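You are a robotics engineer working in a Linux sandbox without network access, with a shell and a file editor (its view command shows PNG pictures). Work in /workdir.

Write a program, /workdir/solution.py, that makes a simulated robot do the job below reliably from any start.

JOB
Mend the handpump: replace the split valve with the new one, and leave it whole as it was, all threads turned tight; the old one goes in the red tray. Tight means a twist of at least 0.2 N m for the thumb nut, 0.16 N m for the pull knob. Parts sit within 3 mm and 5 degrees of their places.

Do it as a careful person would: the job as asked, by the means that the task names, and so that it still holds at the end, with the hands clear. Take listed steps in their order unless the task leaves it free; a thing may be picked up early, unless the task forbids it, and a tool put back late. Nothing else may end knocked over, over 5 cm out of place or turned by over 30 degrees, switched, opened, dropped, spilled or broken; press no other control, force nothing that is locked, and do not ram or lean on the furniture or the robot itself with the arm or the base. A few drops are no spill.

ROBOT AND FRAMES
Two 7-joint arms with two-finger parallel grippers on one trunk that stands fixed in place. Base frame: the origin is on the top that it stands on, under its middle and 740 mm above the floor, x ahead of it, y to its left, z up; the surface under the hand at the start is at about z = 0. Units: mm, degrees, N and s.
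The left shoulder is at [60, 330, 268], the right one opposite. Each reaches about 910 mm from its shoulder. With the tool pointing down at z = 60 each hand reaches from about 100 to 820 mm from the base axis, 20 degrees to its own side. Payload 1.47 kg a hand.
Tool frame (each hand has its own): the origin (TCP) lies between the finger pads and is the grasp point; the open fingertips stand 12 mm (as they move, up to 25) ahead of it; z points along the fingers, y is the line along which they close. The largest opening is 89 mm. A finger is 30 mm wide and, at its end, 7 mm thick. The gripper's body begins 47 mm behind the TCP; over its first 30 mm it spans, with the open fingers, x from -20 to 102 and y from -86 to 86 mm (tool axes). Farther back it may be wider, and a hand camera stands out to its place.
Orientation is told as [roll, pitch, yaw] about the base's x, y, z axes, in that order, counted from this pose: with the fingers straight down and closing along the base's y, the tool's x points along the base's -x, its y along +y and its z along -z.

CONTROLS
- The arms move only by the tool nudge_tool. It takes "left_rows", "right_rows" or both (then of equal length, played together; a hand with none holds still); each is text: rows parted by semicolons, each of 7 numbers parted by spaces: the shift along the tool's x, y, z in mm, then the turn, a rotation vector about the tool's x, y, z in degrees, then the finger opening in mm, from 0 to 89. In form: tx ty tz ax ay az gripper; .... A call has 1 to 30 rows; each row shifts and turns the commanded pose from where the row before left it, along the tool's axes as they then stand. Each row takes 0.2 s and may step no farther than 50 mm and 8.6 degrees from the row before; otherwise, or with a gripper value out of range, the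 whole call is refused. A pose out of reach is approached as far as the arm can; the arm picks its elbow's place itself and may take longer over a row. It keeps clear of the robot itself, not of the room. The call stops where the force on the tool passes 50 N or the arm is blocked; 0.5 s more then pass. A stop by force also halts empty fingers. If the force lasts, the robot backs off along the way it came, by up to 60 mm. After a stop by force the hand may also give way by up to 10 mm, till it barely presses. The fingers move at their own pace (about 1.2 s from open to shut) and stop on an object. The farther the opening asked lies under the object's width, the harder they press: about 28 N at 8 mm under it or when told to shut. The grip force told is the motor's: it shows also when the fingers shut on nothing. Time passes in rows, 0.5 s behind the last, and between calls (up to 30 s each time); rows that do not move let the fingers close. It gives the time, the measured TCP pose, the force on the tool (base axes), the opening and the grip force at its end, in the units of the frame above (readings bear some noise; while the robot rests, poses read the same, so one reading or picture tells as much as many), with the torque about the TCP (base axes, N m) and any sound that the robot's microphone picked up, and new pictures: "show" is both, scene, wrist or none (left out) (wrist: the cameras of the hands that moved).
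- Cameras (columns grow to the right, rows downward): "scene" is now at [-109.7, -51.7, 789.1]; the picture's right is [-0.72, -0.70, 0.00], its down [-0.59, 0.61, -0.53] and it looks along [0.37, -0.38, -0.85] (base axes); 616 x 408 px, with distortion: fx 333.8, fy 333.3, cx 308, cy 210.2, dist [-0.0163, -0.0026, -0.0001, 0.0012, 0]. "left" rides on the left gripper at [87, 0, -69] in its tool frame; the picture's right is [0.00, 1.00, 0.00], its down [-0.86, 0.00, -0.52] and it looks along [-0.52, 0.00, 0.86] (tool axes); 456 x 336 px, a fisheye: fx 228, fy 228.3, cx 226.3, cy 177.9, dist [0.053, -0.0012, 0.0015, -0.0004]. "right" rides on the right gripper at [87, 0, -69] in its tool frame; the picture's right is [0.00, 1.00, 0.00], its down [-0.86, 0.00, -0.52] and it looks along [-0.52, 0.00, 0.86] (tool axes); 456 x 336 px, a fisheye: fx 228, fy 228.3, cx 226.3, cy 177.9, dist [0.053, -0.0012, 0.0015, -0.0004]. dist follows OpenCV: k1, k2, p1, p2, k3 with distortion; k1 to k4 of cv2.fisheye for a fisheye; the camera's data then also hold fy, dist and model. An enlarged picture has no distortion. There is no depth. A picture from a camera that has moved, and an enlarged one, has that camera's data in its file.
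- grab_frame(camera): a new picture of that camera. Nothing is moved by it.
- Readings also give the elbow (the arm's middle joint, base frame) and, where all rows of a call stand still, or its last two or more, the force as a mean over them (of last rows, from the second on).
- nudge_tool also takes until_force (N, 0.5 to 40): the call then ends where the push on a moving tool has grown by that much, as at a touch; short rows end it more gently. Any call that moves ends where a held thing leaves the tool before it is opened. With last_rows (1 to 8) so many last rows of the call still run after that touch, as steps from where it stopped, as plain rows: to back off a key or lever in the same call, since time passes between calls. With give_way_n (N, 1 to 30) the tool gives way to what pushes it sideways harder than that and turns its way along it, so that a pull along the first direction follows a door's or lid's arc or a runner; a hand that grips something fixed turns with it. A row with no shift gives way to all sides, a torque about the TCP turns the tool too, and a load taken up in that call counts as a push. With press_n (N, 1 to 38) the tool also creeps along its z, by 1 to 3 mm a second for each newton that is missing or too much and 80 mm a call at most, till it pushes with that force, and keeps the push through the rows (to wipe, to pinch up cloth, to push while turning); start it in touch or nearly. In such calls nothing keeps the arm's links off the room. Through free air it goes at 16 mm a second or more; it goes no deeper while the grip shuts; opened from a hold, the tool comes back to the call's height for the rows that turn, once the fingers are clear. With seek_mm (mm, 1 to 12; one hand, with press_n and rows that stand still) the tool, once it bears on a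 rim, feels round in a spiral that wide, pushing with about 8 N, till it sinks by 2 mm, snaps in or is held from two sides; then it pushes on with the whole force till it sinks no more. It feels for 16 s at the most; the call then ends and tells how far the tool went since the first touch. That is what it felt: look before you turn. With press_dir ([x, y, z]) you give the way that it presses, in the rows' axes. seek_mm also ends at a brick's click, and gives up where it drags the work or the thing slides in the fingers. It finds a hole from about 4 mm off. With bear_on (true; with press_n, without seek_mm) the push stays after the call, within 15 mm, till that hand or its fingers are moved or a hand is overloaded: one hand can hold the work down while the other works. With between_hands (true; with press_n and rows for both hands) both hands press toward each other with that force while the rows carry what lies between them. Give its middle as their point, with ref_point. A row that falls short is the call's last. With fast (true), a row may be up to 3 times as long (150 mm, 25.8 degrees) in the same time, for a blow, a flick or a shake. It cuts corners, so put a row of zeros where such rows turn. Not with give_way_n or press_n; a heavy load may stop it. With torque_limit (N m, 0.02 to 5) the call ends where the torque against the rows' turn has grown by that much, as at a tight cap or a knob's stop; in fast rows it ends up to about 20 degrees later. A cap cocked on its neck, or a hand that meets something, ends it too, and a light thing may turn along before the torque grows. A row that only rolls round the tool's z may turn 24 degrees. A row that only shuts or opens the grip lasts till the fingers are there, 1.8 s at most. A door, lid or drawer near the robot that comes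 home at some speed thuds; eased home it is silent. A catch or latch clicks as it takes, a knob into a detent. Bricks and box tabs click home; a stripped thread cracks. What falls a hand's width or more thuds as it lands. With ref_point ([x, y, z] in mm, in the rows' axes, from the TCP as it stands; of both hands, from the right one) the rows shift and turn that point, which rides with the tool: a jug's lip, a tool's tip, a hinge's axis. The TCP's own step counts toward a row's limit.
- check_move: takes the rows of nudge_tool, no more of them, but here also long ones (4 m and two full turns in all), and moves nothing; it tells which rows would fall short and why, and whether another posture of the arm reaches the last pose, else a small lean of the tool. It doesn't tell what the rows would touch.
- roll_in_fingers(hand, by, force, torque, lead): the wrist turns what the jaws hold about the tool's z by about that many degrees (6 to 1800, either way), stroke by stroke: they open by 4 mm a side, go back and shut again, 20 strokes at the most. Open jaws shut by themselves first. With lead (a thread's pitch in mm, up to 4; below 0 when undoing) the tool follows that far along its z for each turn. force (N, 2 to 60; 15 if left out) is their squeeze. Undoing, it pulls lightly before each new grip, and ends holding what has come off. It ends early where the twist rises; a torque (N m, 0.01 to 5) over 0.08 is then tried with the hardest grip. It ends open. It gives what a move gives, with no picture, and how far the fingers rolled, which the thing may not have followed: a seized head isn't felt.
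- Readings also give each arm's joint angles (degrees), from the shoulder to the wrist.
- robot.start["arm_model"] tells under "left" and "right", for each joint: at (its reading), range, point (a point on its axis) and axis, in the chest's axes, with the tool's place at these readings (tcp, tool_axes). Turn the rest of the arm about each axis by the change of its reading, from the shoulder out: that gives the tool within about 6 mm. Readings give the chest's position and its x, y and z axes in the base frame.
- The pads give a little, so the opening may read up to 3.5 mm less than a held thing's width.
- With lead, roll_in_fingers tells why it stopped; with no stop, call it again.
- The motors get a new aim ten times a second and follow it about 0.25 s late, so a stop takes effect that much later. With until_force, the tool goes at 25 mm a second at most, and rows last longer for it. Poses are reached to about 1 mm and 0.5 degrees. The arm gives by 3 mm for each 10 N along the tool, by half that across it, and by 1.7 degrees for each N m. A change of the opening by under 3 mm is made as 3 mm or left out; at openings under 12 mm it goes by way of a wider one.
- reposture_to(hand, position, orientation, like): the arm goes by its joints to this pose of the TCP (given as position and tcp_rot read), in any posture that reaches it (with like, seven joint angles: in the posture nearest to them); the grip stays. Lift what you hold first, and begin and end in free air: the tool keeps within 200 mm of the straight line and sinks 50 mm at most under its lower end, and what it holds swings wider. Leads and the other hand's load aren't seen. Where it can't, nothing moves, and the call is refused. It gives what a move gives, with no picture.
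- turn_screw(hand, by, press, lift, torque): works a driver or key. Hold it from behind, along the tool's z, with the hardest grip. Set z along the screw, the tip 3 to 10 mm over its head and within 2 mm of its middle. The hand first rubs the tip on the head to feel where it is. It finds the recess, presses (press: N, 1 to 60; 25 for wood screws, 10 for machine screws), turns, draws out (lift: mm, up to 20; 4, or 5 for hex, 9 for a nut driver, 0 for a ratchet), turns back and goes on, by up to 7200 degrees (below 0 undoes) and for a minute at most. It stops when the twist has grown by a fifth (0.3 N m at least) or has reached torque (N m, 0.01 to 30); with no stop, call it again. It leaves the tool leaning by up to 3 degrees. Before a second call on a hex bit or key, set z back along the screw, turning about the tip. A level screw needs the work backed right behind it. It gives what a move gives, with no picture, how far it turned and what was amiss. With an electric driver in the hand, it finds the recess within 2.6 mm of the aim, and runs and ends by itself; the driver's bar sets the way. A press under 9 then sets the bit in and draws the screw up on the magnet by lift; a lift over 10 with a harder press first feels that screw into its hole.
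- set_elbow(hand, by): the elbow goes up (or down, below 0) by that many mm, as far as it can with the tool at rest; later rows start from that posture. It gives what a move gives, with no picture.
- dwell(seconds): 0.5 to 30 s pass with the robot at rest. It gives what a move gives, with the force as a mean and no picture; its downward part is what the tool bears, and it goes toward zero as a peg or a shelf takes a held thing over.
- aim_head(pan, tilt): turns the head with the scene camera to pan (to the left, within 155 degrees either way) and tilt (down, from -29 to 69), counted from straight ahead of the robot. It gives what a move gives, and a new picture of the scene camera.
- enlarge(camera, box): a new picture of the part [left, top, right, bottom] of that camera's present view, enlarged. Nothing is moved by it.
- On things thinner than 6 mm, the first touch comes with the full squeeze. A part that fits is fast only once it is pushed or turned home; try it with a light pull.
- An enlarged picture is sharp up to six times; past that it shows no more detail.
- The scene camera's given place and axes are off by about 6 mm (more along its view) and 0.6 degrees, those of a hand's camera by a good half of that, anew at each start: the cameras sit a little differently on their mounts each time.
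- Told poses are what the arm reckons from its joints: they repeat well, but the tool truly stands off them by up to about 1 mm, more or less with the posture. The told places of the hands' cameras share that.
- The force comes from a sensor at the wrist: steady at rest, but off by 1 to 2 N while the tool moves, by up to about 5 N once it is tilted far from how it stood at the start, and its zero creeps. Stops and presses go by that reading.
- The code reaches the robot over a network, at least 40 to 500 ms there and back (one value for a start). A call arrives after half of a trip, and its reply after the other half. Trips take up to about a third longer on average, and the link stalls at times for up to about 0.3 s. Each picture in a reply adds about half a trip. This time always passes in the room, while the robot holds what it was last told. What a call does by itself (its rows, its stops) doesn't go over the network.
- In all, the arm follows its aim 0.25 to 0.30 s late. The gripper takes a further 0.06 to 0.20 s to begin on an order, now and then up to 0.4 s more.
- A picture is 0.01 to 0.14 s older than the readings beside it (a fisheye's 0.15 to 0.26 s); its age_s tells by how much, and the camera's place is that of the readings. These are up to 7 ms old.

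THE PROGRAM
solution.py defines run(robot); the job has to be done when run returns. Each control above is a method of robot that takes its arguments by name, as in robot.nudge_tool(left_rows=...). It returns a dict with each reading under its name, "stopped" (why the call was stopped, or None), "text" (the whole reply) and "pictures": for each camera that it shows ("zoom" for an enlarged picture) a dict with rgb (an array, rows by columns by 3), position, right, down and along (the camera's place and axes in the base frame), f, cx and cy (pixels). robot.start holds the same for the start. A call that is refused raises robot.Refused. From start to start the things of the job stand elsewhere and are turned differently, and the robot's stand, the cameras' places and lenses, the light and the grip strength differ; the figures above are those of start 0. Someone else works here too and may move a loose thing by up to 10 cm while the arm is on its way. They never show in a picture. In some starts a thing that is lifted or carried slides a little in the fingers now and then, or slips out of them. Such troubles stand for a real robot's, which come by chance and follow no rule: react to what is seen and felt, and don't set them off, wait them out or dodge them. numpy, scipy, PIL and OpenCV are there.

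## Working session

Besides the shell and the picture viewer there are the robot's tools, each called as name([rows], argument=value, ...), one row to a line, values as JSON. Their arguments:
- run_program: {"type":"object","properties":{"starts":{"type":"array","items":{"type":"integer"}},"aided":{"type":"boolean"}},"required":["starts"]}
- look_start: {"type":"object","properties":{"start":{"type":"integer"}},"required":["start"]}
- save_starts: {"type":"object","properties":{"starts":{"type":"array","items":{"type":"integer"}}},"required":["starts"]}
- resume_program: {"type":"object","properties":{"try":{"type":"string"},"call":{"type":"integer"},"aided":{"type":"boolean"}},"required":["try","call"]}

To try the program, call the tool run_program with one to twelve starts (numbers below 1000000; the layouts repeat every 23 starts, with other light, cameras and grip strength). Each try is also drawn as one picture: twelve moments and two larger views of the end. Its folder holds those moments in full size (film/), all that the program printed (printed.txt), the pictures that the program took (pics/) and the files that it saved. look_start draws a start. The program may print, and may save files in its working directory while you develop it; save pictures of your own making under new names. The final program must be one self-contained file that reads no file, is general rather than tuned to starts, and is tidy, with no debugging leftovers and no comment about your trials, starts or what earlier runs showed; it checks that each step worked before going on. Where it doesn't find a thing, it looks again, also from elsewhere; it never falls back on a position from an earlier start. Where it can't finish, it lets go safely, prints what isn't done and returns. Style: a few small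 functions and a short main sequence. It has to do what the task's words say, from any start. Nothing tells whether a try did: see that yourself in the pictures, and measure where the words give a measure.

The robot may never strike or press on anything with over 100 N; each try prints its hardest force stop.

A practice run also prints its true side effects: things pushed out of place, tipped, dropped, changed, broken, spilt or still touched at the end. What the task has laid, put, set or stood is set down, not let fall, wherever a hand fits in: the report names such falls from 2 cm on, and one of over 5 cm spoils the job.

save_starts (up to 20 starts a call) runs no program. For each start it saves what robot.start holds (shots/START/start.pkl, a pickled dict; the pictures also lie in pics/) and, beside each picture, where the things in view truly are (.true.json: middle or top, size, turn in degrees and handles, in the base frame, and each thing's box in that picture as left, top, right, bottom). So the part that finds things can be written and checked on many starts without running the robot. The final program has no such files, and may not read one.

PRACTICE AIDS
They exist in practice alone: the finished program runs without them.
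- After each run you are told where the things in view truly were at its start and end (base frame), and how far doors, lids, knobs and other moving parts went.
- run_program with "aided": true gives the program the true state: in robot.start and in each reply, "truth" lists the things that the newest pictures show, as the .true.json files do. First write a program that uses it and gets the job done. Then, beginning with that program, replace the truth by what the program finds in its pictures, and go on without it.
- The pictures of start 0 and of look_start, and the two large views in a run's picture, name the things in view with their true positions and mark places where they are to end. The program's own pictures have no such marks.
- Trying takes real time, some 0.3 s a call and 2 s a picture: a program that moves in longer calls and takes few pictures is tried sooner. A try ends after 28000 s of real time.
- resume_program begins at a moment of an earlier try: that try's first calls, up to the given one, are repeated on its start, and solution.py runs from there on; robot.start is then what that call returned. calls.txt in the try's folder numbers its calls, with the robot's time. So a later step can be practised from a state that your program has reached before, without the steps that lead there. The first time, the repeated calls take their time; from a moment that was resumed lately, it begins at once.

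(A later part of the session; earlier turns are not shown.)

run_program(starts=[35,37,45,44,24,43,28,30,31,32,33,39], aided=true)

```text
start 35: the program ran to its end; ended at 1278 s after 864 calls; force stops 0; side effects: none; picture: runs/037_start35/film.png
truly, at the start (base frame, mm): new valve middle [13.0, -121.0, 10.0], turned -3.0 degrees; pump barrel middle [180.0, 30.0, 62.0], turned -90.0 degrees; spout head middle [158.0, 30.0, 111.0], turned -90.0 degrees; red gasket middle [180.0, 30.0, 136.0], turned -90.0 degrees; guide plate middle [180.0, 30.0, 151.0], turned -90.0 degrees; thumb nut middle [180.0, 82.0, 155.0], turned -90.0 degrees; thumb nut middle [180.0, -22.0, 155.0], turned -90.0 degrees; pull knob middle [180.0, 30.0, 197.0], turned -90.0 degrees; red tray top [120.0, -191.0, 4.0], turned 76.0 degrees; leaflet middle [462.0, 278.0, 133.0], turned -86.0 degrees; red tray middle [120.0, -191.0, 12.0], turned 76.0 degrees
truly, at the end (base frame, mm): new valve middle [180.0, 30.0, 34.0], turned -90.0 degrees; pump barrel middle [180.0, 30.0, 62.0], turned -90.0 degrees; pump plunger middle [304.0, -259.0, 72.0], turned -88.0 degrees; spout head middle [284.0, -259.0, 23.0], turned -89.0 degrees; red gasket middle [306.0, -259.0, 48.0], turned -89.0 degrees; guide plate middle [304.0, -259.0, 62.0], turned -88.0 degrees; thumb nut middle [348.0, -44.0, 8.0], turned -157.0 degrees; thumb nut middle [289.0, -128.0, 8.0], turned -160.0 degrees; pull knob middle [302.0, -259.0, 154.0], turned -88.0 degrees; split valve middle [133.0, -173.0, 14.0], turned -67.0 degrees; red tray top [120.0, -191.0, 4.0], turned 76.0 degrees; end wall middle [128.0, 651.0, 53.0], turned -90.0 degrees; feeder tub middle [6.0, 620.0, 47.0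], turned 0.0 degrees; yellow front wall middle [192.0, 697.0, 53.0], turned -180.0 degrees; white long wall middle [192.0, 739.0, 53.0], turned -180.0 degrees; entrance gate middle [2.0, 760.0, 32.0], turned -90.0 degrees
find the pump, the new valve and the tray: the new valve is not seen
put back the head: the holes in the head's ears are not seen
put back the head: the holes in the head's ears are not seen
put back the head: the holes in the head's ears are not seen
put back the head: the holes in the head's ears are not seen
put back the head: the holes in the head's ears are not seen
put back the head: the holes in the head's ears are not seen
put back the head: the holes in the head's ears are not seen
put back the head: the holes in the head's ears are not seen
Not done: put back the head; run down the second nut; run down the first nut; make the first nut snug; tighten the second nut; tighten the first nut; try the second nut again
sim 1278 real 1420 calls 865

start 37: the program ran to its end; ended at 1586 s after 757 calls; force stops 0; side effects: none; picture: runs/037_start37/film.png
truly, at the start (base frame, mm): new valve middle [316.0, -511.0, 10.0], turned -178.0 degrees; pump barrel middle [247.0, -276.0, 62.0], turned -45.0 degrees; spout head middle [232.0, -291.0, 111.0], turned -45.0 degrees; red gasket middle [247.0, -276.0, 136.0], turned -45.0 degrees; guide plate middle [247.0, -276.0, 151.0], turned -45.0 degrees; thumb nut middle [211.0, -239.0, 155.0], turned -45.0 degrees; thumb nut middle [284.0, -313.0, 155.0], turned -45.0 degrees; pull knob middle [247.0, -276.0, 197.0], turned -45.0 degrees; red tray top [198.0, -414.0, 4.0], turned -8.0 degrees; leaflet middle [326.0, -54.0, 133.0], turned -60.0 degrees
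truly, at the end (base frame, mm): new valve middle [248.0, -275.0, 34.0], turned -44.0 degrees; pump barrel middle [247.0, -275.0, 62.0], turned -45.0 degrees; spout head middle [233.0, -291.0, 111.0], turned -45.0 degrees; red gasket middle [248.0, -275.0, 136.0], turned -45.0 degrees; guide plate middle [248.0, -275.0, 151.0], turned -45.0 degrees; thumb nut middle [211.0, -239.0, 155.0], turned 8.0 degrees; thumb nut middle [284.0, -313.0, 155.0], turned -66.0 degrees; pull knob middle [248.0, -276.0, 197.0], turned -45.0 degrees; split valve middle [217.0, -428.0, 14.0], turned 153.0 degrees; red tray top [198.0, -414.0, 4.0], turned -8.0 degrees; leaflet middle [326.0, -54.0, 133.0], turned -60.0 degrees
The pump is mended.
sim 1586 real 1634 calls 758

start 45: the program ran to its end; ended at 1557 s after 756 calls; force stops 0; side effects: none; picture: runs/037_start45/film.png
truly, at the start (base frame, mm): new valve middle [224.0, 47.0, 10.0], turned 89.0 degrees; pump barrel middle [120.0, -30.0, 62.0], turned 90.0 degrees; pump plunger middle [120.0, -30.0, 115.0], turned 90.0 degrees; spout head middle [142.0, -30.0, 111.0], turned 90.0 degrees; red gasket middle [120.0, -30.0, 136.0], turned 90.0 degrees; guide plate middle [120.0, -30.0, 151.0], turned 90.0 degrees; thumb nut middle [120.0, -82.0, 155.0], turned 90.0 degrees; thumb nut middle [120.0, 22.0, 155.0], turned 90.0 degrees; pull knob middle [120.0, -30.0, 197.0], turned 90.0 degrees; red tray top [145.0, 192.0, 4.0], turned 95.0 degrees; red tray middle [145.0, 192.0, 12.0], turned 95.0 degrees
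truly, at the end (base frame, mm): pump barrel middle [120.0, -31.0, 62.0], turned 90.0 degrees; spout head middle [141.0, -30.0, 111.0], turned 90.0 degrees; guide plate middle [119.0, -30.0, 151.0], turned 90.0 degrees; thumb nut middle [120.0, -82.0, 155.0], turned 132.0 degrees; thumb nut middle [120.0, 22.0, 155.0], turned 85.0 degrees; pull knob middle [119.0, -30.0, 197.0], turned 90.0 degrees; split valve middle [155.0, 172.0, 14.0], turned 87.0 degrees; red tray top [145.0, 192.0, 4.0], turned 95.0 degrees; end wall middle [44.0, -651.0, 53.0], turned 90.0 degrees; comb frame middle [80.0, -582.0, 60.0], turned 90.0 degrees; yellow front wall middle [108.0, -697.0, 53.0], turned 0.0 degrees; white long wall middle [108.0, -739.0, 53.0], turned 0.0 degrees; comb frame middle [80.0, -546.0, 60.0], turned 90.0 degrees; end wall middle [172.0, -651.0, 53.0], turned 90.0 degrees; comb frame middle [80.0, -510.0, 60.0], turned 90.0 degrees; comb frame middle [80.0, -474.0, 60.0], turned 90.0 degrees
The pump is mended.
sim 1557 real 1623 calls 757

start 44: the program ran to its end; ended at 1407 s after 1109 calls; force stops 0; side effects: none; picture: runs/037_start44/film.png
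truly, at the start (base frame, mm): new valve middle [4.0, -168.0, 10.0], turned -68.0 degrees; pump barrel middle [180.0, 30.0, 62.0], turned -90.0 degrees; spout head middle [158.0, 30.0, 111.0], turned -90.0 degrees; red gasket middle [180.0, 30.0, 136.0], turned -90.0 degrees; guide plate middle [180.0, 30.0, 151.0], turned -90.0 degrees; thumb nut middle [180.0, 82.0, 155.0], turned -90.0 degrees; thumb nut middle [180.0, -22.0, 155.0], turned -90.0 degrees; pull knob middle [180.0, 30.0, 197.0], turned -90.0 degrees; red tray top [194.0, -170.0, 4.0], turned -38.0 degrees; leaflet middle [456.0, 271.0, 133.0], turned -76.0 degrees
truly, at the end (base frame, mm): new valve middle [179.0, 30.0, 34.0], turned -89.0 degrees; pump barrel middle [230.0, 249.0, 34.0], turned -57.0 degrees; pump plunger middle [388.0, -199.0, 72.0], turned -90.0 degrees; spout head middle [367.0, -199.0, 23.0], turned -90.0 degrees; red gasket middle [389.0, -199.0, 48.0], turned -90.0 degrees; guide plate middle [388.0, -199.0, 62.0], turned -90.0 degrees; thumb nut middle [409.0, -42.0, 8.0], turned -158.0 degrees; thumb nut middle [324.0, -90.0, 8.0], turned -157.0 degrees; pull knob middle [386.0, -199.0, 154.0], turned -90.0 degrees; split valve middle [194.0, -168.0, 14.0], turned -87.0 degrees; red tray top [194.0, -170.0, 4.0], turned -38.0 degrees; end wall middle [128.0, 651.0, 53.0], turned -90.0 degrees; feeder tub middle [6.0, 620.0, 47.0], turned 0.0 degrees; yellow front wall middle [192.0, 697.0, 53.0], turned -180.0 degrees; white long wall middle [192.0, 739.0, 53.0], turned -180.0 degrees; entrance gate middle [2.0, 760.0, 32.0], turned -90.0 degrees
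put in the new valve: the new valve is held off its middle
put back the barrel: the fingers missed the barrel
put back the barrel: the fallen barrel is not seen
put back the barrel: the arm cannot reach the place
put back the barrel: the arm cannot reach the place
put back the barrel: the arm cannot reach the place
put back the barrel: the fallen barrel is not seen
put back the barrel: the fallen barrel is not seen
put back the barrel: the arm cannot reach the place
Not done: put back the barrel; put back the head; run down the second nut; run down the first nut; make the first nut snug; tighten the second nut; tighten the first nut; try the second nut again
sim 1407 real 1401 calls 1110

start 24: the program ran to its end; ended at 1758 s after 755 calls; force stops 0; side effects: none; picture: runs/037_start24/film.png
truly, at the start (base frame, mm): new valve middle [369.0, -388.0, 10.0], turned -61.0 degrees; pump barrel middle [247.0, -276.0, 62.0], turned -45.0 degrees; spout head middle [232.0, -291.0, 111.0], turned -45.0 degrees; red gasket middle [247.0, -276.0, 136.0], turned -45.0 degrees; guide plate middle [247.0, -276.0, 151.0], turned -45.0 degrees; thumb nut middle [211.0, -239.0, 155.0], turned -45.0 degrees; thumb nut middle [284.0, -313.0, 155.0], turned -45.0 degrees; pull knob middle [247.0, -276.0, 197.0], turned -45.0 degrees; red tray top [245.0, -476.0, 4.0], turned -92.0 degrees; leaflet middle [286.0, -74.0, 133.0], turned -45.0 degrees
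truly, at the end (base frame, mm): new valve middle [248.0, -275.0, 34.0], turned -47.0 degrees; pump barrel middle [248.0, -276.0, 62.0], turned -36.0 degrees; pump plunger middle [248.0, -276.0, 115.0], turned -45.0 degrees; spout head middle [232.0, -291.0, 111.0], turned -45.0 degrees; red gasket middle [248.0, -275.0, 136.0], turned -45.0 degrees; guide plate middle [248.0, -275.0, 151.0], turned -45.0 degrees; thumb nut middle [211.0, -239.0, 155.0], turned -21.0 degrees; thumb nut middle [284.0, -313.0, 155.0], turned -49.0 degrees; pull knob middle [248.0, -276.0, 197.0], turned -45.0 degrees; split valve middle [248.0, -476.0, 14.0], turned -11.0 degrees; red tray top [245.0, -476.0, 4.0], turned -92.0 degrees; leaflet middle [286.0, -74.0, 133.0], turned -45.0 degrees
The pump is mended.
sim 1757 real 1797 calls 756

start 43: the program ran to its end; ended at 1714 s after 794 calls; force stops 0; side effects: none; picture: runs/037_start43/film.png
truly, at the start (base frame, mm): new valve middle [227.0, -39.0, 10.0], turned -136.0 degrees; pump barrel middle [120.0, -30.0, 62.0], turned 90.0 degrees; spout head middle [142.0, -30.0, 111.0], turned 90.0 degrees; red gasket middle [120.0, -30.0, 136.0], turned 90.0 degrees; guide plate middle [120.0, -30.0, 151.0], turned 90.0 degrees; thumb nut middle [120.0, -82.0, 155.0], turned 90.0 degrees; thumb nut middle [120.0, 22.0, 155.0], turned 90.0 degrees; pull knob middle [120.0, -30.0, 197.0], turned 90.0 degrees; red tray top [126.0, 138.0, 4.0], turned -41.0 degrees
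truly, at the end (base frame, mm): pump barrel middle [120.0, -31.0, 62.0], turned 89.0 degrees; spout head middle [142.0, -30.0, 111.0], turned 90.0 degrees; red gasket middle [120.0, -30.0, 136.0], turned 90.0 degrees; guide plate middle [119.0, -30.0, 151.0], turned 90.0 degrees; thumb nut middle [120.0, -82.0, 155.0], turned 96.0 degrees; thumb nut middle [120.0, 22.0, 155.0], turned 142.0 degrees; pull knob middle [119.0, -30.0, 197.0], turned 90.0 degrees; split valve middle [127.0, 138.0, 14.0], turned 99.0 degrees; red tray top [126.0, 138.0, 4.0], turned -41.0 degrees; end wall middle [44.0, -651.0, 53.0], turned 90.0 degrees; comb frame middle [80.0, -582.0, 60.0], turned 90.0 degrees; yellow front wall middle [108.0, -697.0, 53.0], turned 0.0 degrees; white long wall middle [108.0, -739.0, 53.0], turned 0.0 degrees; comb frame middle [80.0, -546.0, 60.0], turned 90.0 degrees; end wall middle [172.0, -651.0, 53.0], turned 90.0 degrees; comb frame middle [80.0, -510.0, 60.0], turned 90.0 degrees
take off the first nut: the arm was stopped: stopped in row 15 (left hand): the held thing left the tool; the commanded pose is now the measured one
put the split valve in the tray: the arm was stopped: stopped in row 5 (left hand): the held thing left the tool; the commanded pose is now the measured one
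The pump is mended.
sim 1714 real 1711 calls 795

start 28: the program ran to its end; ended at 1700 s after 763 calls; force stops 0; side effects: none; picture: runs/037_start28/film.png
truly, at the start (base frame, mm): new valve middle [278.0, -328.0, 10.0], turned -148.0 degrees; pump barrel middle [177.0, -205.0, 62.0], turned -45.0 degrees; pump plunger middle [177.0, -205.0, 115.0], turned -45.0 degrees; spout head middle [161.0, -220.0, 111.0], turned -45.0 degrees; red gasket middle [177.0, -205.0, 136.0], turned -45.0 degrees; guide plate middle [177.0, -205.0, 151.0], turned -45.0 degrees; thumb nut middle [140.0, -168.0, 155.0], turned -45.0 degrees; thumb nut middle [214.0, -242.0, 155.0], turned -45.0 degrees; pull knob middle [177.0, -205.0, 197.0], turned -45.0 degrees; red tray top [248.0, -537.0, 4.0], turned 123.0 degrees; leaflet middle [230.0, 43.0, 133.0], turned -36.0 degrees
truly, at the end (base frame, mm): new valve middle [176.0, -205.0, 34.0], turned -44.0 degrees; pump barrel middle [177.0, -206.0, 62.0], turned -45.0 degrees; spout head middle [162.0, -221.0, 111.0], turned -45.0 degrees; red gasket middle [177.0, -205.0, 136.0], turned -45.0 degrees; guide plate middle [177.0, -204.0, 151.0], turned -45.0 degrees; thumb nut middle [140.0, -168.0, 155.0], turned -12.0 degrees; thumb nut middle [214.0, -242.0, 155.0], turned -57.0 degrees; pull knob middle [177.0, -205.0, 197.0], turned -45.0 degrees; split valve middle [249.0, -537.0, 14.0], turned 170.0 degrees; red tray top [248.0, -537.0, 4.0], turned 123.0 degrees; leaflet middle [230.0, 43.0, 133.0], turned -36.0 degrees
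The pump is mended.
sim 1700 real 1676 calls 764

start 30: the program ran to its end; ended at 1721 s after 796 calls; force stops 0; side effects: none; picture: runs/037_start30/film.png
truly, at the start (base frame, mm): new valve middle [367.0, -513.0, 10.0], turned -99.0 degrees; pump barrel middle [177.0, -205.0, 62.0], turned -45.0 degrees; spout head middle [161.0, -220.0, 111.0], turned -45.0 degrees; red gasket middle [177.0, -205.0, 136.0], turned -45.0 degrees; guide plate middle [177.0, -205.0, 151.0], turned -45.0 degrees; thumb nut middle [140.0, -168.0, 155.0], turned -45.0 degrees; thumb nut middle [214.0, -242.0, 155.0], turned -45.0 degrees; pull knob middle [177.0, -205.0, 197.0], turned -45.0 degrees; red tray top [295.0, -370.0, 4.0], turned -139.0 degrees; leaflet middle [219.0, 40.0, 133.0], turned -43.0 degrees; red tray middle [295.0, -370.0, 12.0], turned -139.0 degrees
truly, at the end (base frame, mm): new valve middle [177.0, -205.0, 33.0], turned -45.0 degrees; pump barrel middle [177.0, -205.0, 62.0], turned -37.0 degrees; spout head middle [161.0, -220.0, 111.0], turned -45.0 degrees; red gasket middle [177.0, -204.0, 136.0], turned -45.0 degrees; guide plate middle [177.0, -204.0, 150.0], turned -45.0 degrees; thumb nut middle [140.0, -168.0, 155.0], turned -2.0 degrees; thumb nut middle [214.0, -242.0, 154.0], turned 123.0 degrees; pull knob middle [177.0, -205.0, 197.0], turned -45.0 degrees; split valve middle [296.0, -371.0, 14.0], turned 173.0 degrees; red tray top [295.0, -370.0, 4.0], turned -139.0 degrees; leaflet middle [219.0, 40.0, 133.0], turned -43.0 degrees
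The pump is mended.
sim 1721 real 1873 calls 797

start 31: the program ran to its end; ended at 1566 s after 781 calls; force stops 0; side effects: none; picture: runs/037_start31/film.png
truly, at the start (base frame, mm): new valve middle [243.0, -522.0, 10.0], turned -153.0 degrees; pump barrel middle [247.0, -276.0, 62.0], turned -45.0 degrees; spout head middle [232.0, -291.0, 111.0], turned -45.0 degrees; red gasket middle [247.0, -276.0, 136.0], turned -45.0 degrees; guide plate middle [247.0, -276.0, 151.0], turned -45.0 degrees; thumb nut middle [211.0, -239.0, 155.0], turned -45.0 degrees; thumb nut middle [284.0, -313.0, 155.0], turned -45.0 degrees; pull knob middle [247.0, -276.0, 197.0], turned -45.0 degrees; red tray top [377.0, -441.0, 4.0], turned -143.0 degrees; leaflet middle [287.0, -42.0, 133.0], turned -41.0 degrees; red tray middle [377.0, -441.0, 12.0], turned -143.0 degrees
truly, at the end (base frame, mm): new valve middle [248.0, -276.0, 34.0], turned -46.0 degrees; pump barrel middle [247.0, -276.0, 62.0], turned -46.0 degrees; spout head middle [232.0, -291.0, 111.0], turned -45.0 degrees; red gasket middle [248.0, -275.0, 136.0], turned -45.0 degrees; guide plate middle [248.0, -275.0, 151.0], turned -45.0 degrees; thumb nut middle [211.0, -239.0, 155.0], turned 25.0 degrees; thumb nut middle [284.0, -313.0, 155.0], turned -44.0 degrees; pull knob middle [247.0, -275.0, 197.0], turned -45.0 degrees; split valve middle [377.0, -441.0, 14.0], turned -53.0 degrees; red tray top [377.0, -441.0, 4.0], turned -143.0 degrees; leaflet middle [287.0, -42.0, 133.0], turned -41.0 degrees
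The pump is mended.
sim 1566 real 1662 calls 782

start 32: the program ran to its end; ended at 1673 s after 765 calls; force stops 0; side effects: none; picture: runs/037_start32/film.png
truly, at the start (base frame, mm): new valve middle [267.0, -523.0, 10.0], turned -179.0 degrees; pump barrel middle [177.0, -205.0, 62.0], turned -45.0 degrees; pump plunger middle [177.0, -205.0, 115.0], turned -45.0 degrees; spout head middle [161.0, -220.0, 111.0], turned -45.0 degrees; red gasket middle [177.0, -205.0, 136.0], turned -45.0 degrees; guide plate middle [177.0, -205.0, 151.0], turned -45.0 degrees; thumb nut middle [140.0, -168.0, 155.0], turned -45.0 degrees; thumb nut middle [214.0, -242.0, 155.0], turned -45.0 degrees; pull knob middle [177.0, -205.0, 197.0], turned -45.0 degrees; red tray top [286.0, -334.0, 4.0], turned -157.0 degrees; leaflet middle [222.0, 43.0, 133.0], turned -48.0 degrees; red tray middle [286.0, -334.0, 12.0], turned -157.0 degrees
truly, at the end (base frame, mm): new valve middle [177.0, -204.0, 34.0], turned -44.0 degrees; pump barrel middle [178.0, -204.0, 62.0], turned -42.0 degrees; spout head middle [162.0, -220.0, 111.0], turned -45.0 degrees; red gasket middle [178.0, -205.0, 136.0], turned -45.0 degrees; guide plate middle [178.0, -205.0, 151.0], turned -45.0 degrees; thumb nut middle [140.0, -168.0, 155.0], turned -16.0 degrees; thumb nut middle [214.0, -242.0, 155.0], turned -45.0 degrees; pull knob middle [178.0, -205.0, 197.0], turned -45.0 degrees; split valve middle [286.0, -333.0, 14.0], turned -147.0 degrees; red tray top [286.0, -334.0, 4.0], turned -157.0 degrees; leaflet middle [222.0, 43.0, 133.0], turned -48.0 degrees
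The pump is mended.
sim 1673 real 1674 calls 766

start 33: the program ran to its end; ended at 1567 s after 794 calls; force stops 0; side effects: none; picture: runs/037_start33/film.png
truly, at the start (base frame, mm): new valve middle [221.0, -476.0, 10.0], turned 9.0 degrees; pump barrel middle [247.0, -276.0, 62.0], turned -45.0 degrees; spout head middle [232.0, -291.0, 111.0], turned -45.0 degrees; red gasket middle [247.0, -276.0, 136.0], turned -45.0 degrees; guide plate middle [247.0, -276.0, 151.0], turned -45.0 degrees; thumb nut middle [211.0, -239.0, 155.0], turned -45.0 degrees; thumb nut middle [284.0, -313.0, 155.0], turned -45.0 degrees; pull knob middle [247.0, -276.0, 197.0], turned -45.0 degrees; red tray top [474.0, -474.0, 4.0], turned -45.0 degrees; leaflet middle [252.0, -3.0, 133.0], turned -39.0 degrees; red tray middle [474.0, -474.0, 12.0], turned -45.0 degrees
truly, at the end (base frame, mm): new valve middle [248.0, -275.0, 33.0], turned -46.0 degrees; pump barrel middle [248.0, -275.0, 62.0], turned -45.0 degrees; pump plunger middle [249.0, -276.0, 115.0], turned -45.0 degrees; spout head middle [233.0, -291.0, 111.0], turned -45.0 degrees; red gasket middle [248.0, -276.0, 136.0], turned -45.0 degrees; guide plate middle [248.0, -276.0, 151.0], turned -45.0 degrees; thumb nut middle [211.0, -239.0, 155.0], turned -13.0 degrees; thumb nut middle [284.0, -313.0, 155.0], turned -67.0 degrees; pull knob middle [249.0, -276.0, 197.0], turned -45.0 degrees; split valve middle [476.0, -473.0, 14.0], turned -53.0 degrees; red tray top [474.0, -474.0, 4.0], turned -45.0 degrees; leaflet middle [252.0, -3.0, 133.0], turned -39.0 degrees
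The pump is mended.
sim 1567 real 1669 calls 795

start 39: the program ran to its end; ended at 1551 s after 798 calls; force stops 0; side effects: none; picture: runs/037_start39/film.png
truly, at the start (base frame, mm): new valve middle [217.0, -511.0, 10.0], turned 43.0 degrees; pump barrel middle [247.0, -276.0, 62.0], turned -45.0 degrees; spout head middle [232.0, -291.0, 111.0], turned -45.0 degrees; red gasket middle [247.0, -276.0, 136.0], turned -45.0 degrees; guide plate middle [247.0, -276.0, 151.0], turned -45.0 degrees; thumb nut middle [211.0, -239.0, 155.0], turned -45.0 degrees; thumb nut middle [284.0, -313.0, 155.0], turned -45.0 degrees; pull knob middle [247.0, -276.0, 197.0], turned -45.0 degrees; red tray top [332.0, -604.0, 4.0], turned -128.0 degrees; leaflet middle [318.0, -61.0, 133.0], turned -33.0 degrees
truly, at the end (base frame, mm): new valve middle [248.0, -276.0, 34.0], turned -46.0 degrees; pump barrel middle [249.0, -275.0, 62.0], turned -45.0 degrees; pump plunger middle [247.0, -275.0, 115.0], turned -46.0 degrees; spout head middle [232.0, -291.0, 111.0], turned -45.0 degrees; red gasket middle [248.0, -275.0, 136.0], turned -45.0 degrees; guide plate middle [248.0, -275.0, 151.0], turned -45.0 degrees; thumb nut middle [211.0, -239.0, 155.0], turned -11.0 degrees; thumb nut middle [284.0, -313.0, 155.0], turned -49.0 degrees; pull knob middle [248.0, -275.0, 197.0], turned -46.0 degrees; split valve middle [334.0, -605.0, 14.0], turned -72.0 degrees; red tray top [332.0, -604.0, 4.0], turned -128.0 degrees; leaflet middle [318.0, -61.0, 133.0], turned -33.0 degrees
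put in the new valve: the fingers missed the new valve
The pump is mended.
sim 1551 real 1539 calls 799
```

```bash
cd /workdir; ls; ls runs 2>/dev/null | tail -20; cat lg.sh; cat mk2.sh; wc -l src/*.py
```

```text
dev
lg.sh
lib_show.py
mk.sh
mk2.sh
mont.py
pics
runs
shots
solution.py
src
src_old1
start0
t1.py
view
029_start17
030_start17
031_start43
032_start23
033_start23
034_start17
035_start17
036_start23
037_start24
037_start28
037_start30
037_start31
037_start32
037_start33
037_start35
037_start37
037_start39
037_start43
037_start44
037_start45
#!/bin/bash
# usage: lg.sh RUNFOLDER [pattern to drop]
grep -v "${2:-stroke\|travel}" runs/$1/log.txt | grep -v "> stops so far: [0-9]*\(, the hardest at [0-9]* N\)\?$" | cut -c1-210
#!/bin/bash
# usage: mk2.sh extra.py  -> solution.py = src/*.py + harness + extra
cat src/*.py dev/harness.py "$@" > solution.py
  206 src/a_motion.py
  178 src/b_camera.py
   87 src/c_bench.py
  523 src/d_job.py
  994 total
```

```bash
cd /workdir; cat src/a_motion.py
```

```text
"""Mend the handpump: open it, swap the split valve for the new one, close it and tighten its threads."""
from contextlib import suppress
from dataclasses import dataclass

import cv2
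import numpy as np
from scipy import ndimage, optimize, signal
from scipy.spatial.transform import Rotation

# The pump, in mm. Its two tie rods lie on a line through its axis; heights are above the table.
ROD_SPAN, ROD_TOP, PITCH = 52, 166, 1.25
THREAD_START, NUT_HOME = 154.5, 147
HEAD_RISE, EAR_TOP = 46.5, 21
NUT_TWIST, KNOB_TWIST, SWEEP = 0.3, 0.24, 40

# Colours as (redness, blueness, brightness) relative to the table's wood, each with its leeway.
GREEN = (-0.63, 0.15, -0.3), (0.15, 0.25, 0.7)
RED = (0.6, 0.2, -0.1), (0.2, 0.2, 0.6)
TAN = (0, -0.2, 0.38), (0.12, 0.12, 0.25)
BRASS = (0, -0.7, 0), (0.25, 0.3, 4)

# The hand as discs: offset toward its camera, along its jaws and toward the arm's base; radius; height over the TCP.
HAND = [(0, 0, 0, 34, -26), (0, 55, 0, 26, 20), (0, -55, 0, 26, 20), (0, 0, 0, 60, 42), (92, 0, 0, 20, 47),
        (-45, 0, 0, 30, 80), (0, 0, 76, 55, 185), (0, 0, 160, 55, 210)]
TIPPED_HAND = [(-40, 50, 0, 40, -15), (-40, -50, 0, 40, -15), (-110, 0, 0, 55, -15), (-200, 0, 0, 55, 30), (-270, 0, 0, 60, 70)]
GIVE = np.array([0.15, 0.15, 0.3])  # mm by which the arm gives for each newton
XS, YS, TALL = np.arange(-300, 750, 4.0), np.arange(-800, 800, 4.0), 280


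class Trouble(Exception):
    """A step did not work."""


def require(condition, complaint):
    if not condition:
        raise Trouble(complaint)


def wrap(angle):
    return (angle + 180) % 360 - 180


def heading(angle):
    return np.stack([np.cos(np.radians(angle)), np.sin(np.radians(angle))], -1)


def bearing(vector):
    return np.degrees(np.arctan2(vector[..., 1], vector[..., 0]))


def apart(a, b):
    return np.linalg.norm(np.asarray(a)[..., :2] - np.asarray(b)[..., :2], axis=-1)


def at_height(pose, z):
    return np.r_[pose[:2], z, pose[3]]


def tool_axes(roll, pitch, yaw):
    return Rotation.from_euler("xyz", [roll, pitch, yaw], degrees=True).as_matrix() @ np.diag([-1.0, 1.0, -1.0])


def eased(steps):
    """Fractions of a way of so many steps, with shorter ones at both ends."""
    count = int(np.ceil(steps))
    if count < 2:
        return np.ones(1)
    pace = np.r_[0.35, 0.7, np.ones(count - 2), 0.7, 0.35]
    return np.cumsum(pace) / pace.sum()


# ---------------------------------------------------------------- moving

class Arm:
    """One arm with its tool pointing down. A pose is (x, y, z, yaw)."""

    def __init__(self, robot, side):
        self.robot, self.side = robot, side
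        model = robot.start["arm_model"][side]
        self.base, self.roll_sense = np.array(model["point"][0][:2]), np.sign(model["axis"][6][2])
        self.note(robot.start)
        self.sync()
        self.grip, self.pitch = 89, 0

    def note(self, reply):
        def read(name):
            return np.array(reply[f"{self.side}_{name}"], float)
        self.pose = np.r_[read("position"), read("tcp_rot")[2]]
        self.lean = read("tcp_rot")[:2]
        self.force = np.array(reply.get(f"{self.side}_mean force", read("contact_force")), float)
        self.twist, self.width, self.joints = read("ft_torque")[2], float(read("width")), read("joint angles")
        return reply

    def sync(self):
        self.aim, self.aim_lean = self.pose.copy(), self.lean.copy()

    def wrist_angle(self, pose):
        """0 where the hand's camera faces away from the arm's base."""
        return wrap(pose[..., 3] - bearing(pose[..., :2] - self.base) - 180)

    def facing(self, xy, z, wrist):
        return np.r_[xy[:2], z, bearing(xy[:2] - self.base) + 180 + wrist]

    def rows(self, poses, grips):
        """The rows that lead the commanded pose through these poses, as a call's argument."""
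        rows, place, axes = [], self.aim[:3], tool_axes(*self.aim_lean, self.aim[3])
        for pose, grip in zip(poses, grips):
            goal = tool_axes(0, self.pitch, pose[3])
            turn = Rotation.from_matrix(axes.T @ goal).as_rotvec(degrees=True)
            rows.append(" ".join(f"{v:.3f}" for v in (*axes.T @ (pose[:3] - place), *turn, grip)))
            place, axes = pose[:3], goal
        return {f"{self.side}_rows": "; ".join(rows)}

    def play(self, poses, grips=None, **options):
        """Run through the poses; tells whether a touch or twist asked for in the options ended it."""
        poses = np.array(poses, float)
        grips = np.broadcast_to(self.grip if grips is None else grips, len(poses))
        for i in range(0, len(poses), 30):
            part = poses[i:i + 30]
            reply = self.note(self.robot.nudge_tool(**self.rows(part, grips[i:i + 30]), **options))
            self.aim, self.aim_lean, self.grip = part[-1].copy(), np.r_[0, self.pitch], grips[i:i + 30][-1]
            if reply["stopped"] or "out of reach" in reply["text"] or np.linalg.norm(self.pose[:3] - self.aim[:3]) > 8:
                self.sync()
                why = reply["stopped"] or "out of reach"
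                require(options and reply["stopped"] and "left the tool" not in why, f"the arm was stopped: {why}")
                return True
        return False

    def line(self, goal, step):
        """Poses along a straight line, which starts and ends gently."""
        change = np.r_[goal[:3] - self.aim[:3], wrap(goal[3] - self.aim[3])]
        return self.aim + np.outer(eased(max(np.linalg.norm(change[:3]) / step, abs(change[3]) / 8)), change)

    def arc(self, stops, step):
        """Poses that lead round the arm's base through the stops, the wrist staying within its range."""
        polar = np.array([[apart(pose, self.base), bearing(pose[:2] - self.base), pose[2], self.wrist_angle(pose)]
                          for pose in (self.aim, *stops)])
        roll = self.joints[6] * self.roll_sense
        polar[0, 3] = roll + wrap(polar[0, 3] - roll)
        legs = []
        for start, change in zip(polar, np.diff(polar, axis=0)):
            length = np.linalg.norm([change[0], np.radians(change[1]) * (start[0] + max(change[0], 0)), change[2]])
            legs.append(start + np.outer(eased(max(length / step, abs(change[1] + change[3]) / 8)), change))
        radius, angle, z, wrist = np.vstack(legs).T
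        return np.c_[self.base + radius[:, None] * heading(angle), z, angle + 180 + wrist]

    def fly(self, poses):
        """Run through free air, where the readings tell how far the commanded pose has drifted."""
        self.play(poses)
        self.aim[:3] += 0.5 * (self.pose[:3] - self.aim[:3])
        self.aim[3] += 0.5 * wrap(self.pose[3] - self.aim[3])
        self.aim_lean = 0.5 * (self.aim_lean + self.lean)

    def swing_out(self, radius, angle):
        if self.aim[2] < 400:
            self.level(400)
        self.fly(self.arc([self.facing(self.base + radius * heading(angle), 430, 0)], 45))

    def level(self, z, step=30):
        self.fly(self.line(at_height(self.aim, z), step))

    def centre(self, goal):
        for _ in range(4):
            self.fly(self.line(goal, 15))
            if apart(self.pose, goal) < 0.35:
                break

    def feel(self, goal, force, step=1.5):
        """Go straight toward the goal; tells whether something stopped the tool, twice in the same place."""
        touch = np.inf
        while self.play(self.line(goal, step), until_force=force):
            if np.linalg.norm(self.pose[:3] - touch) < 0.6:
                return True
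            touch = self.pose[:3]
        return False

    def seek(self):
        """Feel round for the hole that the held thing has missed."""
        self.note(self.robot.nudge_tool(**self.rows([self.aim] * 3, [self.grip] * 3), press_n=8, seek_mm=4))
        self.sync()

    def tip(self, pitch):
        """Tip the tool about the line of its jaws, camera up; it stays so in the moves that follow."""
        for self.pitch in np.linspace(self.lean[1], pitch, 11)[1:]:
            self.play([self.aim])

    def jaws(self, opening):
        self.play([self.aim] * 2, [self.grip, opening])

    def bears(self):
        """The steady downward pull on the tool."""
        self.play([self.aim] * 3)
        return -self.force[2]

    def raise_elbow(self):
        self.note(self.robot.set_elbow(hand=self.side, by=200))

    def tuck_elbow(self):
        """Close to its base the arm gets low only with the elbow swung to its left."""
        if self.joints[2] > -10:
            like = self.joints + (self.joints[2] + 30) * np.array([0.6, 0, -1, 0, -1, 0, 0.6])
            self.note(self.robot.reposture_to(hand=self.side, position=self.aim[:3].tolist(),
                                              orientation=[0, 0, float(wrap(self.aim[3]))], like=like.tolist()))

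    def reaches(self, poses):
        return "every row is in reach" in self.robot.check_move(**self.rows(poses, [self.grip] * len(poses)))["text"]
```

```bash
cd /workdir; cat src/b_camera.py src/c_bench.py
```

```text
# ---------------------------------------------------------------- pictures

def project(view, points):
    """Pixel (column, row) of points in the base frame; far outside the picture for points behind the camera."""
    x, y, z = np.moveaxis((points - view["position"]) @ np.array([view["right"], view["down"], view["along"]]).T, -1, 0)
    k = view.get("dist", np.zeros(5))
    if view.get("model") == "fisheye":
        radius = np.hypot(x, y) + 1e-9
        angle = np.arctan2(radius, z)
        scale = angle * np.polyval([k[3], k[2], k[1], k[0], 1], np.minimum(angle, 1.4) ** 2) / radius
        u, v = x * scale, y * scale
    else:
        u, v = x / np.maximum(z, 1e-3), y / np.maximum(z, 1e-3)
        square = np.minimum(u * u + v * v, 2)
        scale = np.polyval([k[4], k[1], k[0], 1], square)
        u, v = (u * scale + 2 * k[2] * u * v + k[3] * (square + 2 * u * u),
                v * scale + 2 * k[3] * u * v + k[2] * (square + 2 * v * v))
    return np.stack([view["cx"] + view["f"] * u, view["cy"] + view.get("fy", view["f"]) * v], -1)


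def tinted(picture):
    """The picture with its colours as (redness, blueness, brightness) relative to the table's wood."""
    view = dict(picture, position=np.array(picture["position"], float))
    red, green, blue = np.moveaxis(np.log(picture["rgb"].astype(np.float32) + 4), -1, 0)
    tint = np.dstack([red - green, blue - green, (red + green + blue) / 3])
    pixels = tint[::2, ::2].reshape(-1, 3)
    ahead = sample(view, tint, plane(np.arange(-20, 260, 5.0), np.arange(-220, 220, 5.0), 0)).reshape(-1, 3)
    warm = ahead[(ahead[:, 0] > 0.18) & (ahead[:, 0] < 0.75) & (ahead[:, 1] < -0.15)]
    wood = np.median(warm, 0) if len(warm) > 1000 else np.float32([0.35, -0.4, np.median(pixels[:, 2])])
    for reach in (0.12, 0.09, 0.07):
        near = np.hypot(*(pixels[:, :2] - wood[:2]).T) < reach
        if near.mean() > 0.01:
            wood = np.median(pixels[near], 0)
    view["tint"] = tint - wood
    return view


def sample(view, image, points):
    """The image's values at points of the base frame, given as an array of rows and columns; NaN outside it."""
    where = project(view, points).astype(np.float32)
    return cv2.remap(image, where, None, cv2.INTER_LINEAR, borderMode=cv2.BORDER_CONSTANT, borderValue=(np.nan,) * 3)


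def plane(xs, ys, z):
    return np.stack(np.broadcast_arrays(xs[:, None], ys[None, :], z), -1)


def bare_wood(view):
    """1 where the picture shows the bare table top."""
    red, blue, bright = np.moveaxis(cv2.GaussianBlur(view["tint"], (0, 0), 0.8), -1, 0)
    wood = (abs(red + 0.02) < 0.13) & (blue > -0.13) & (blue < 0.2) & (bright > -0.8) & (bright < 0.42)
    return ndimage.binary_opening(ndimage.binary_closing(wood), iterations=2).astype(np.float32)


def fused(views, xs, ys, z=5):
    """The colours of a level plane by the vote of the views. Grey, as of the robot in the way, has no vote."""
    colours = np.array([sample(view, view["tint"], plane(xs, ys, z)) for view in views])
    colours[(colours[..., 0] < -0.15) & (colours[..., 0] > -0.48) & (colours[..., 1] > 0.15)] = np.nan
    colours[:, np.isfinite(colours[..., 0]).sum(0) < min(2, len(views))] = (-0.35, 0.4, 0)
    return np.nanmedian(colours, 0)


def likeness(colours, colour):
    """0 to 1: how near the colours are to this one, given with its leeway."""
    middle, leeway = np.array(colour)
    return np.exp(-0.5 * (((colours - middle) / leeway) ** 2).sum(-1))


def peak(scores, xs, ys):
    """The place of the highest score, between the cells, and that score."""
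    i, j = np.unravel_index(np.argmax(scores), scores.shape)
    place = []
    for line, k, axis in ((scores[:, j], i, xs), (scores[i], j, ys)):
        before, top, after = line[np.clip([k - 1, k, k + 1], 0, len(line) - 1)]
        place.append(axis[k] + (axis[1] - axis[0]) * 0.5 * (after - before) / (2 * top - before - after + 1e-9))
    return np.array(place), scores[i, j]


def find_patch(image, xs, ys, size, turns):
    """The rectangle (or, with one size, disc) that stands out most in the image: place, turn, contrast."""
    reach = np.arange(-int(size[0] * 0.7 / (xs[1] - xs[0])) - 4, int(size[0] * 0.7 / (xs[1] - xs[0])) + 5) * (xs[1] - xs[0])
    offsets, best = plane(reach, reach, 0)[..., :2], (None, 0, -1)
    for turn in turns:
        if len(size) == 1:
            beyond = np.linalg.norm(offsets, axis=-1) - size[0] / 2
        else:
            beyond = np.maximum(abs(offsets @ heading(turn)) - size[0] / 2, abs(offsets @ heading(turn + 90)) - size[1] / 2)
        inside, around = np.clip(0.5 - beyond / 5, 0, 1), np.clip(2 - abs(beyond - 10) / 5, 0, 1)
        kernel = inside / inside.sum() - around / around.sum()
        place, score = peak(cv2.filter2D(image.astype(np.float32), -1, kernel, borderType=cv2.BORDER_CONSTANT), xs, ys)
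        if score > best[2]:
            best = place, turn, score
    return best


def find_rings(view, guess, rings, reach, cell, taken=()):
    """Where level circles (radius, height) on one axis best fit the edges in the view, and how well (0 to 1)."""
    steps, total = int(reach / cell), 0
    for radius, z in rings:
        rim = int(radius / cell) + 3
        span = np.arange(-steps - rim, steps + rim + 1) * cell
        patch = sample(view, view["tint"], plane(guess[0] + span, guess[1] + span, z))
        along_x, along_y = np.nan_to_num(np.gradient(cv2.GaussianBlur(patch * (1.5, 1.5, 1), (0, 0), 1), axis=(0, 1)))
        edges = ((along_x + 1j * along_y) ** 2).sum(-1) / ((along_x ** 2 + along_y ** 2).sum(-1) + 0.04 ** 2)
        offset = np.add.outer(np.arange(-rim, rim + 1), 1j * np.arange(-rim, rim + 1))
        ring = np.exp(-0.5 * ((abs(offset) - radius / cell) / 0.8) ** 2)
        total += signal.fftconvolve(edges, ring * np.exp(-2j * np.angle(offset)) / ring.sum(), "valid").real
    xs, ys = np.add.outer(guess[:2], np.arange(-steps, steps + 1) * cell)
    for place in taken:
        total[apart(plane(xs, ys, 0), place) < 20] = 0
    return peak(total / len(rings), xs, ys)


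def remounted(view, mount, bias=0):
    """The view with its camera shifted and turned, in its own axes, by the six numbers of the mount."""
    axes = np.array([view["right"], view["down"], view["along"]])
    right, down, along = Rotation.from_rotvec(mount[3:], degrees=True).as_matrix() @ axes
    return dict(view, position=view["position"] + mount[:3] @ axes + bias, right=right, down=down, along=along)


def on_pump(pump, along, across=0):
    """A place given along the line of the pump's tie rods and across it; the pump is (x, y, yaw)."""
    return pump[:2] + along * heading(pump[2]) + across * heading(pump[2] + 90)


def fit_pump(views, pump):
    """The pump's place and the hand camera's mount, from its nuts and foot bolts seen from several sides."""
    nuts = [(along, 0, [(12.8, 163.6), (4.4, 164.2)]) for along in (-ROD_SPAN, ROD_SPAN)]
    bolts = [(along, across, [(5.3, 13.6)]) for along in (-69, 69) for across in (-31, 31)]
    fit = np.r_[pump, np.zeros(6)]

    def misfit(guess):
        errors = [(project(remounted(view, guess[3:]), np.r_[on_pump(guess, along, across), z]) - pixel)
                  * (view["position"][2] - z) / view["f"] for view, along, across, z, pixel in seen]
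        return np.r_[np.ravel(errors) / 0.4, guess[3:6] / 4, guess[6:] / 0.4]

    for marks, reach in ((nuts, 18), (nuts + bolts, 6), (nuts + bolts, 2.5)):
        seen = []
        for view in views:
            true_view = remounted(view, fit[3:])
            for along, across, rings in marks:
                place, score = find_rings(true_view, on_pump(fit, along, across), rings, reach, 0.4)
                if score > 0.5:
                    seen.append((view, along, across, rings[0][1], project(true_view, np.r_[place, rings[0][1]])))
        fit = optimize.least_squares(misfit, fit, loss="soft_l1").x
    require((abs(misfit(fit)[:-6]).reshape(-1, 2).max(1) < 3).sum() >= 7, "the pump's nuts and bolts are not seen")
    return fit[:3], fit[3:]


def spout_side(views, pump):
    """The pump's yaw, counted so that its spout points a quarter turn clockwise from it."""
    green = []
    for side in (-1, 1):
        spout = np.array([[np.r_[on_pump(pump, along, side * across), 118] for across in range(48, 70, 3)]
                          for along in (-3, 0, 3)])
        seen = [likeness(sample(view, view["tint"], spout), GREEN).mean() for view in views]
        green.append(np.nansum(np.square(seen)))
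    return pump[2] + 180 * np.argmax(green)


def valve_yaw(view, place):
    """A valve's yaw, told by the gap in the thin dark cut round its flap."""
    points = place[:2] + np.arange(15.5, 21.5, 0.25)[:, None, None] * heading(np.arange(360))
    bright = sample(view, view["tint"], np.dstack([points, np.full(points.shape[:2], place[2] + 4)]))[..., 2]
    cut = np.nan_to_num(np.minimum(bright[:-8], bright[8:]) - bright[4:-4]).max(0)
    cut = np.clip(cut / np.median(cut), 0.3, 0.6)
    return np.argmin(ndimage.gaussian_filter1d(cut, 30, mode="wrap")) - 90


def ear_holes(view, guess, z):
    """The middle and the yaw (x, y, yaw) of the hanging head, from the holes in its two ears."""
    found = [find_rings(view, on_pump(guess, along), [(5.25, z)], 11, 0.3) for along in (-ROD_SPAN, ROD_SPAN)]
    (first, second), scores = zip(*found)
    scale, camera = 2 * ROD_SPAN / apart(first, second), view["position"][:2]
    require(min(scores) > 0.35 and abs(scale - 1) < 0.05, "the holes in the head's ears are not seen")
    return np.r_[camera + ((first + second) / 2 - camera) * scale, guess[2] + wrap(bearing(second - first) - guess[2])]


# ---------------------------------------------------------------- the bench

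@dataclass(eq=False)
class Thing:
    """Something on the table, as an upright cylinder; its place is the middle of its foot."""
    name: str
    radius: float
    height: float
    place: np.ndarray = None
    yaw: float = 0
    stalk: float = 0    # the height of a thin upper part


@dataclass(eq=False)
class Part(Thing):
    rings: tuple = ()   # round edges to know it by: radius, height over its foot
    hold: float = 0     # the TCP's height over its foot in the grip
    width: float = 0    # where it is gripped
    gap: float = 0      # the opening to take it and let it go
    grips: tuple = ()   # the tool's yaws, from the pump's, at which the hand fits there
    likeness: float = 0.5
    sweeps: tuple = ()  # further discs that must stay free while it is held
    seat: np.ndarray = None
    untouched: bool = False
    home: float = None  # of a nut: the TCP's height with the fingertips on it, as it was found

    def poses(self, places, yaws):
        """The tool's poses that hold the part at these places, with these yaws."""
        x, y, z = np.transpose(places)
        return np.stack(np.broadcast_arrays(x, y, z + self.hold, yaws), -1)


def new_parts():
    between_rods = (33, -33, 147, -147)
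    nuts = [Part(f"{which} thumb nut", 13, 17, rings=((12.8, 16.6), (4.4, 16.6)), hold=31, width=24.5, gap=33, grips=(0, 180))
            for which in ("first", "second")]
    head = Part("head", 75, 75, stalk=177, rings=((20, 164), (18, 171), (16, 174)), hold=165, width=39.5, gap=60, grips=(90, -90), likeness=0.3)
    barrel = Part("barrel", 27, 68, rings=((26, 68), (23, 68)), hold=76, width=51.5, gap=68, grips=between_rods,
                  likeness=0.65)
    fallen = Part("fallen barrel", 43, 52, hold=40, width=51.5, gap=77, grips=(0, 180), sweeps=TIPPED_HAND)
    valves = [Part(f"{which} valve", 26, 19, rings=((26, 4), (13, 8), (8, 19)), hold=35, width=16, gap=26, grips=between_rods)
              for which in ("split", "new")]
    return nuts, head, barrel, fallen, *valves


class Bench:
    """A map of the table top. What is neither bare wood nor a known thing counts as tall."""

    def __init__(self, views):
        self.cells, self.colours, self.things = plane(XS, YS, 0), fused(views, XS, YS), []
        votes = sum((sample(view, bare_wood(view), self.cells) > 0.5) * 1 for view in views)
        wood = ndimage.binary_opening(votes >= 2, iterations=3)
        patches = ndimage.label(wood)[0]
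        table = patches == np.argmax(np.bincount(patches[wood]))
        self.top = cv2.fillConvexPoly(table * np.uint8(0), cv2.convexHull(cv2.findNonZero(table * np.uint8(1))), 1) > 0
        self.bare = ndimage.binary_opening(table & (votes >= 3), iterations=3)
        self.to_edge = 4 * ndimage.distance_transform_edt(self.bare)

    def find(self, colour, size, turns, weight=1):
        """The likeliest place and turn of a thing of this colour and size."""
        near_wood = 4 * ndimage.distance_transform_edt(~self.bare) < size[-1] / 2 + 20
        place, turn, _ = find_patch(likeness(self.colours, colour) * self.top * near_wood * weight, XS, YS, size, turns)
        return np.r_[place, 0], turn

    def mark_tall(self, known):
        unknown = self.top & ~self.bare
        for place, radius in known:
            unknown &= apart(self.cells, place) > radius
        self.to_tall = 4 * ndimage.distance_transform_edt(~ndimage.binary_opening(unknown, iterations=5))

    @staticmethod
    def at(image, xy):
        return ndimage.map_coordinates(image, [(xy[..., 0] - XS[0]) / 4, (xy[..., 1] - YS[0]) / 4], order=0, mode="nearest")

    def room(self, poses, base, load=None, skip=()):
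        """For each pose, the least gap that the hand and its load leave to what stands on the table."""
        discs = np.array(HAND + ([(0, 0, 0, load.radius, -load.hold), *load.sweeps] if load else [])).T[..., None]
        directions = heading(poses[:, 3] + 180), heading(poses[:, 3] + 90), heading(bearing(base - poses[:, :2]))
        middle = poses[:, :2] + sum(offset[..., None] * direction for offset, direction in zip(discs, directions))
        radius, bottom = discs[3], poses[:, 2] + discs[4]
        gaps = [np.maximum(self.at(self.to_tall, middle) - radius, bottom - TALL)]
        gaps += [np.maximum(apart(middle, thing.place) - girth - radius, bottom - thing.place[2] - height)
                 for thing in self.things if thing is not load and thing not in skip
                 for girth, height in ((thing.radius, thing.height), (min(thing.radius, 25), thing.stalk))]
        return np.min(gaps, (0, 1))
```

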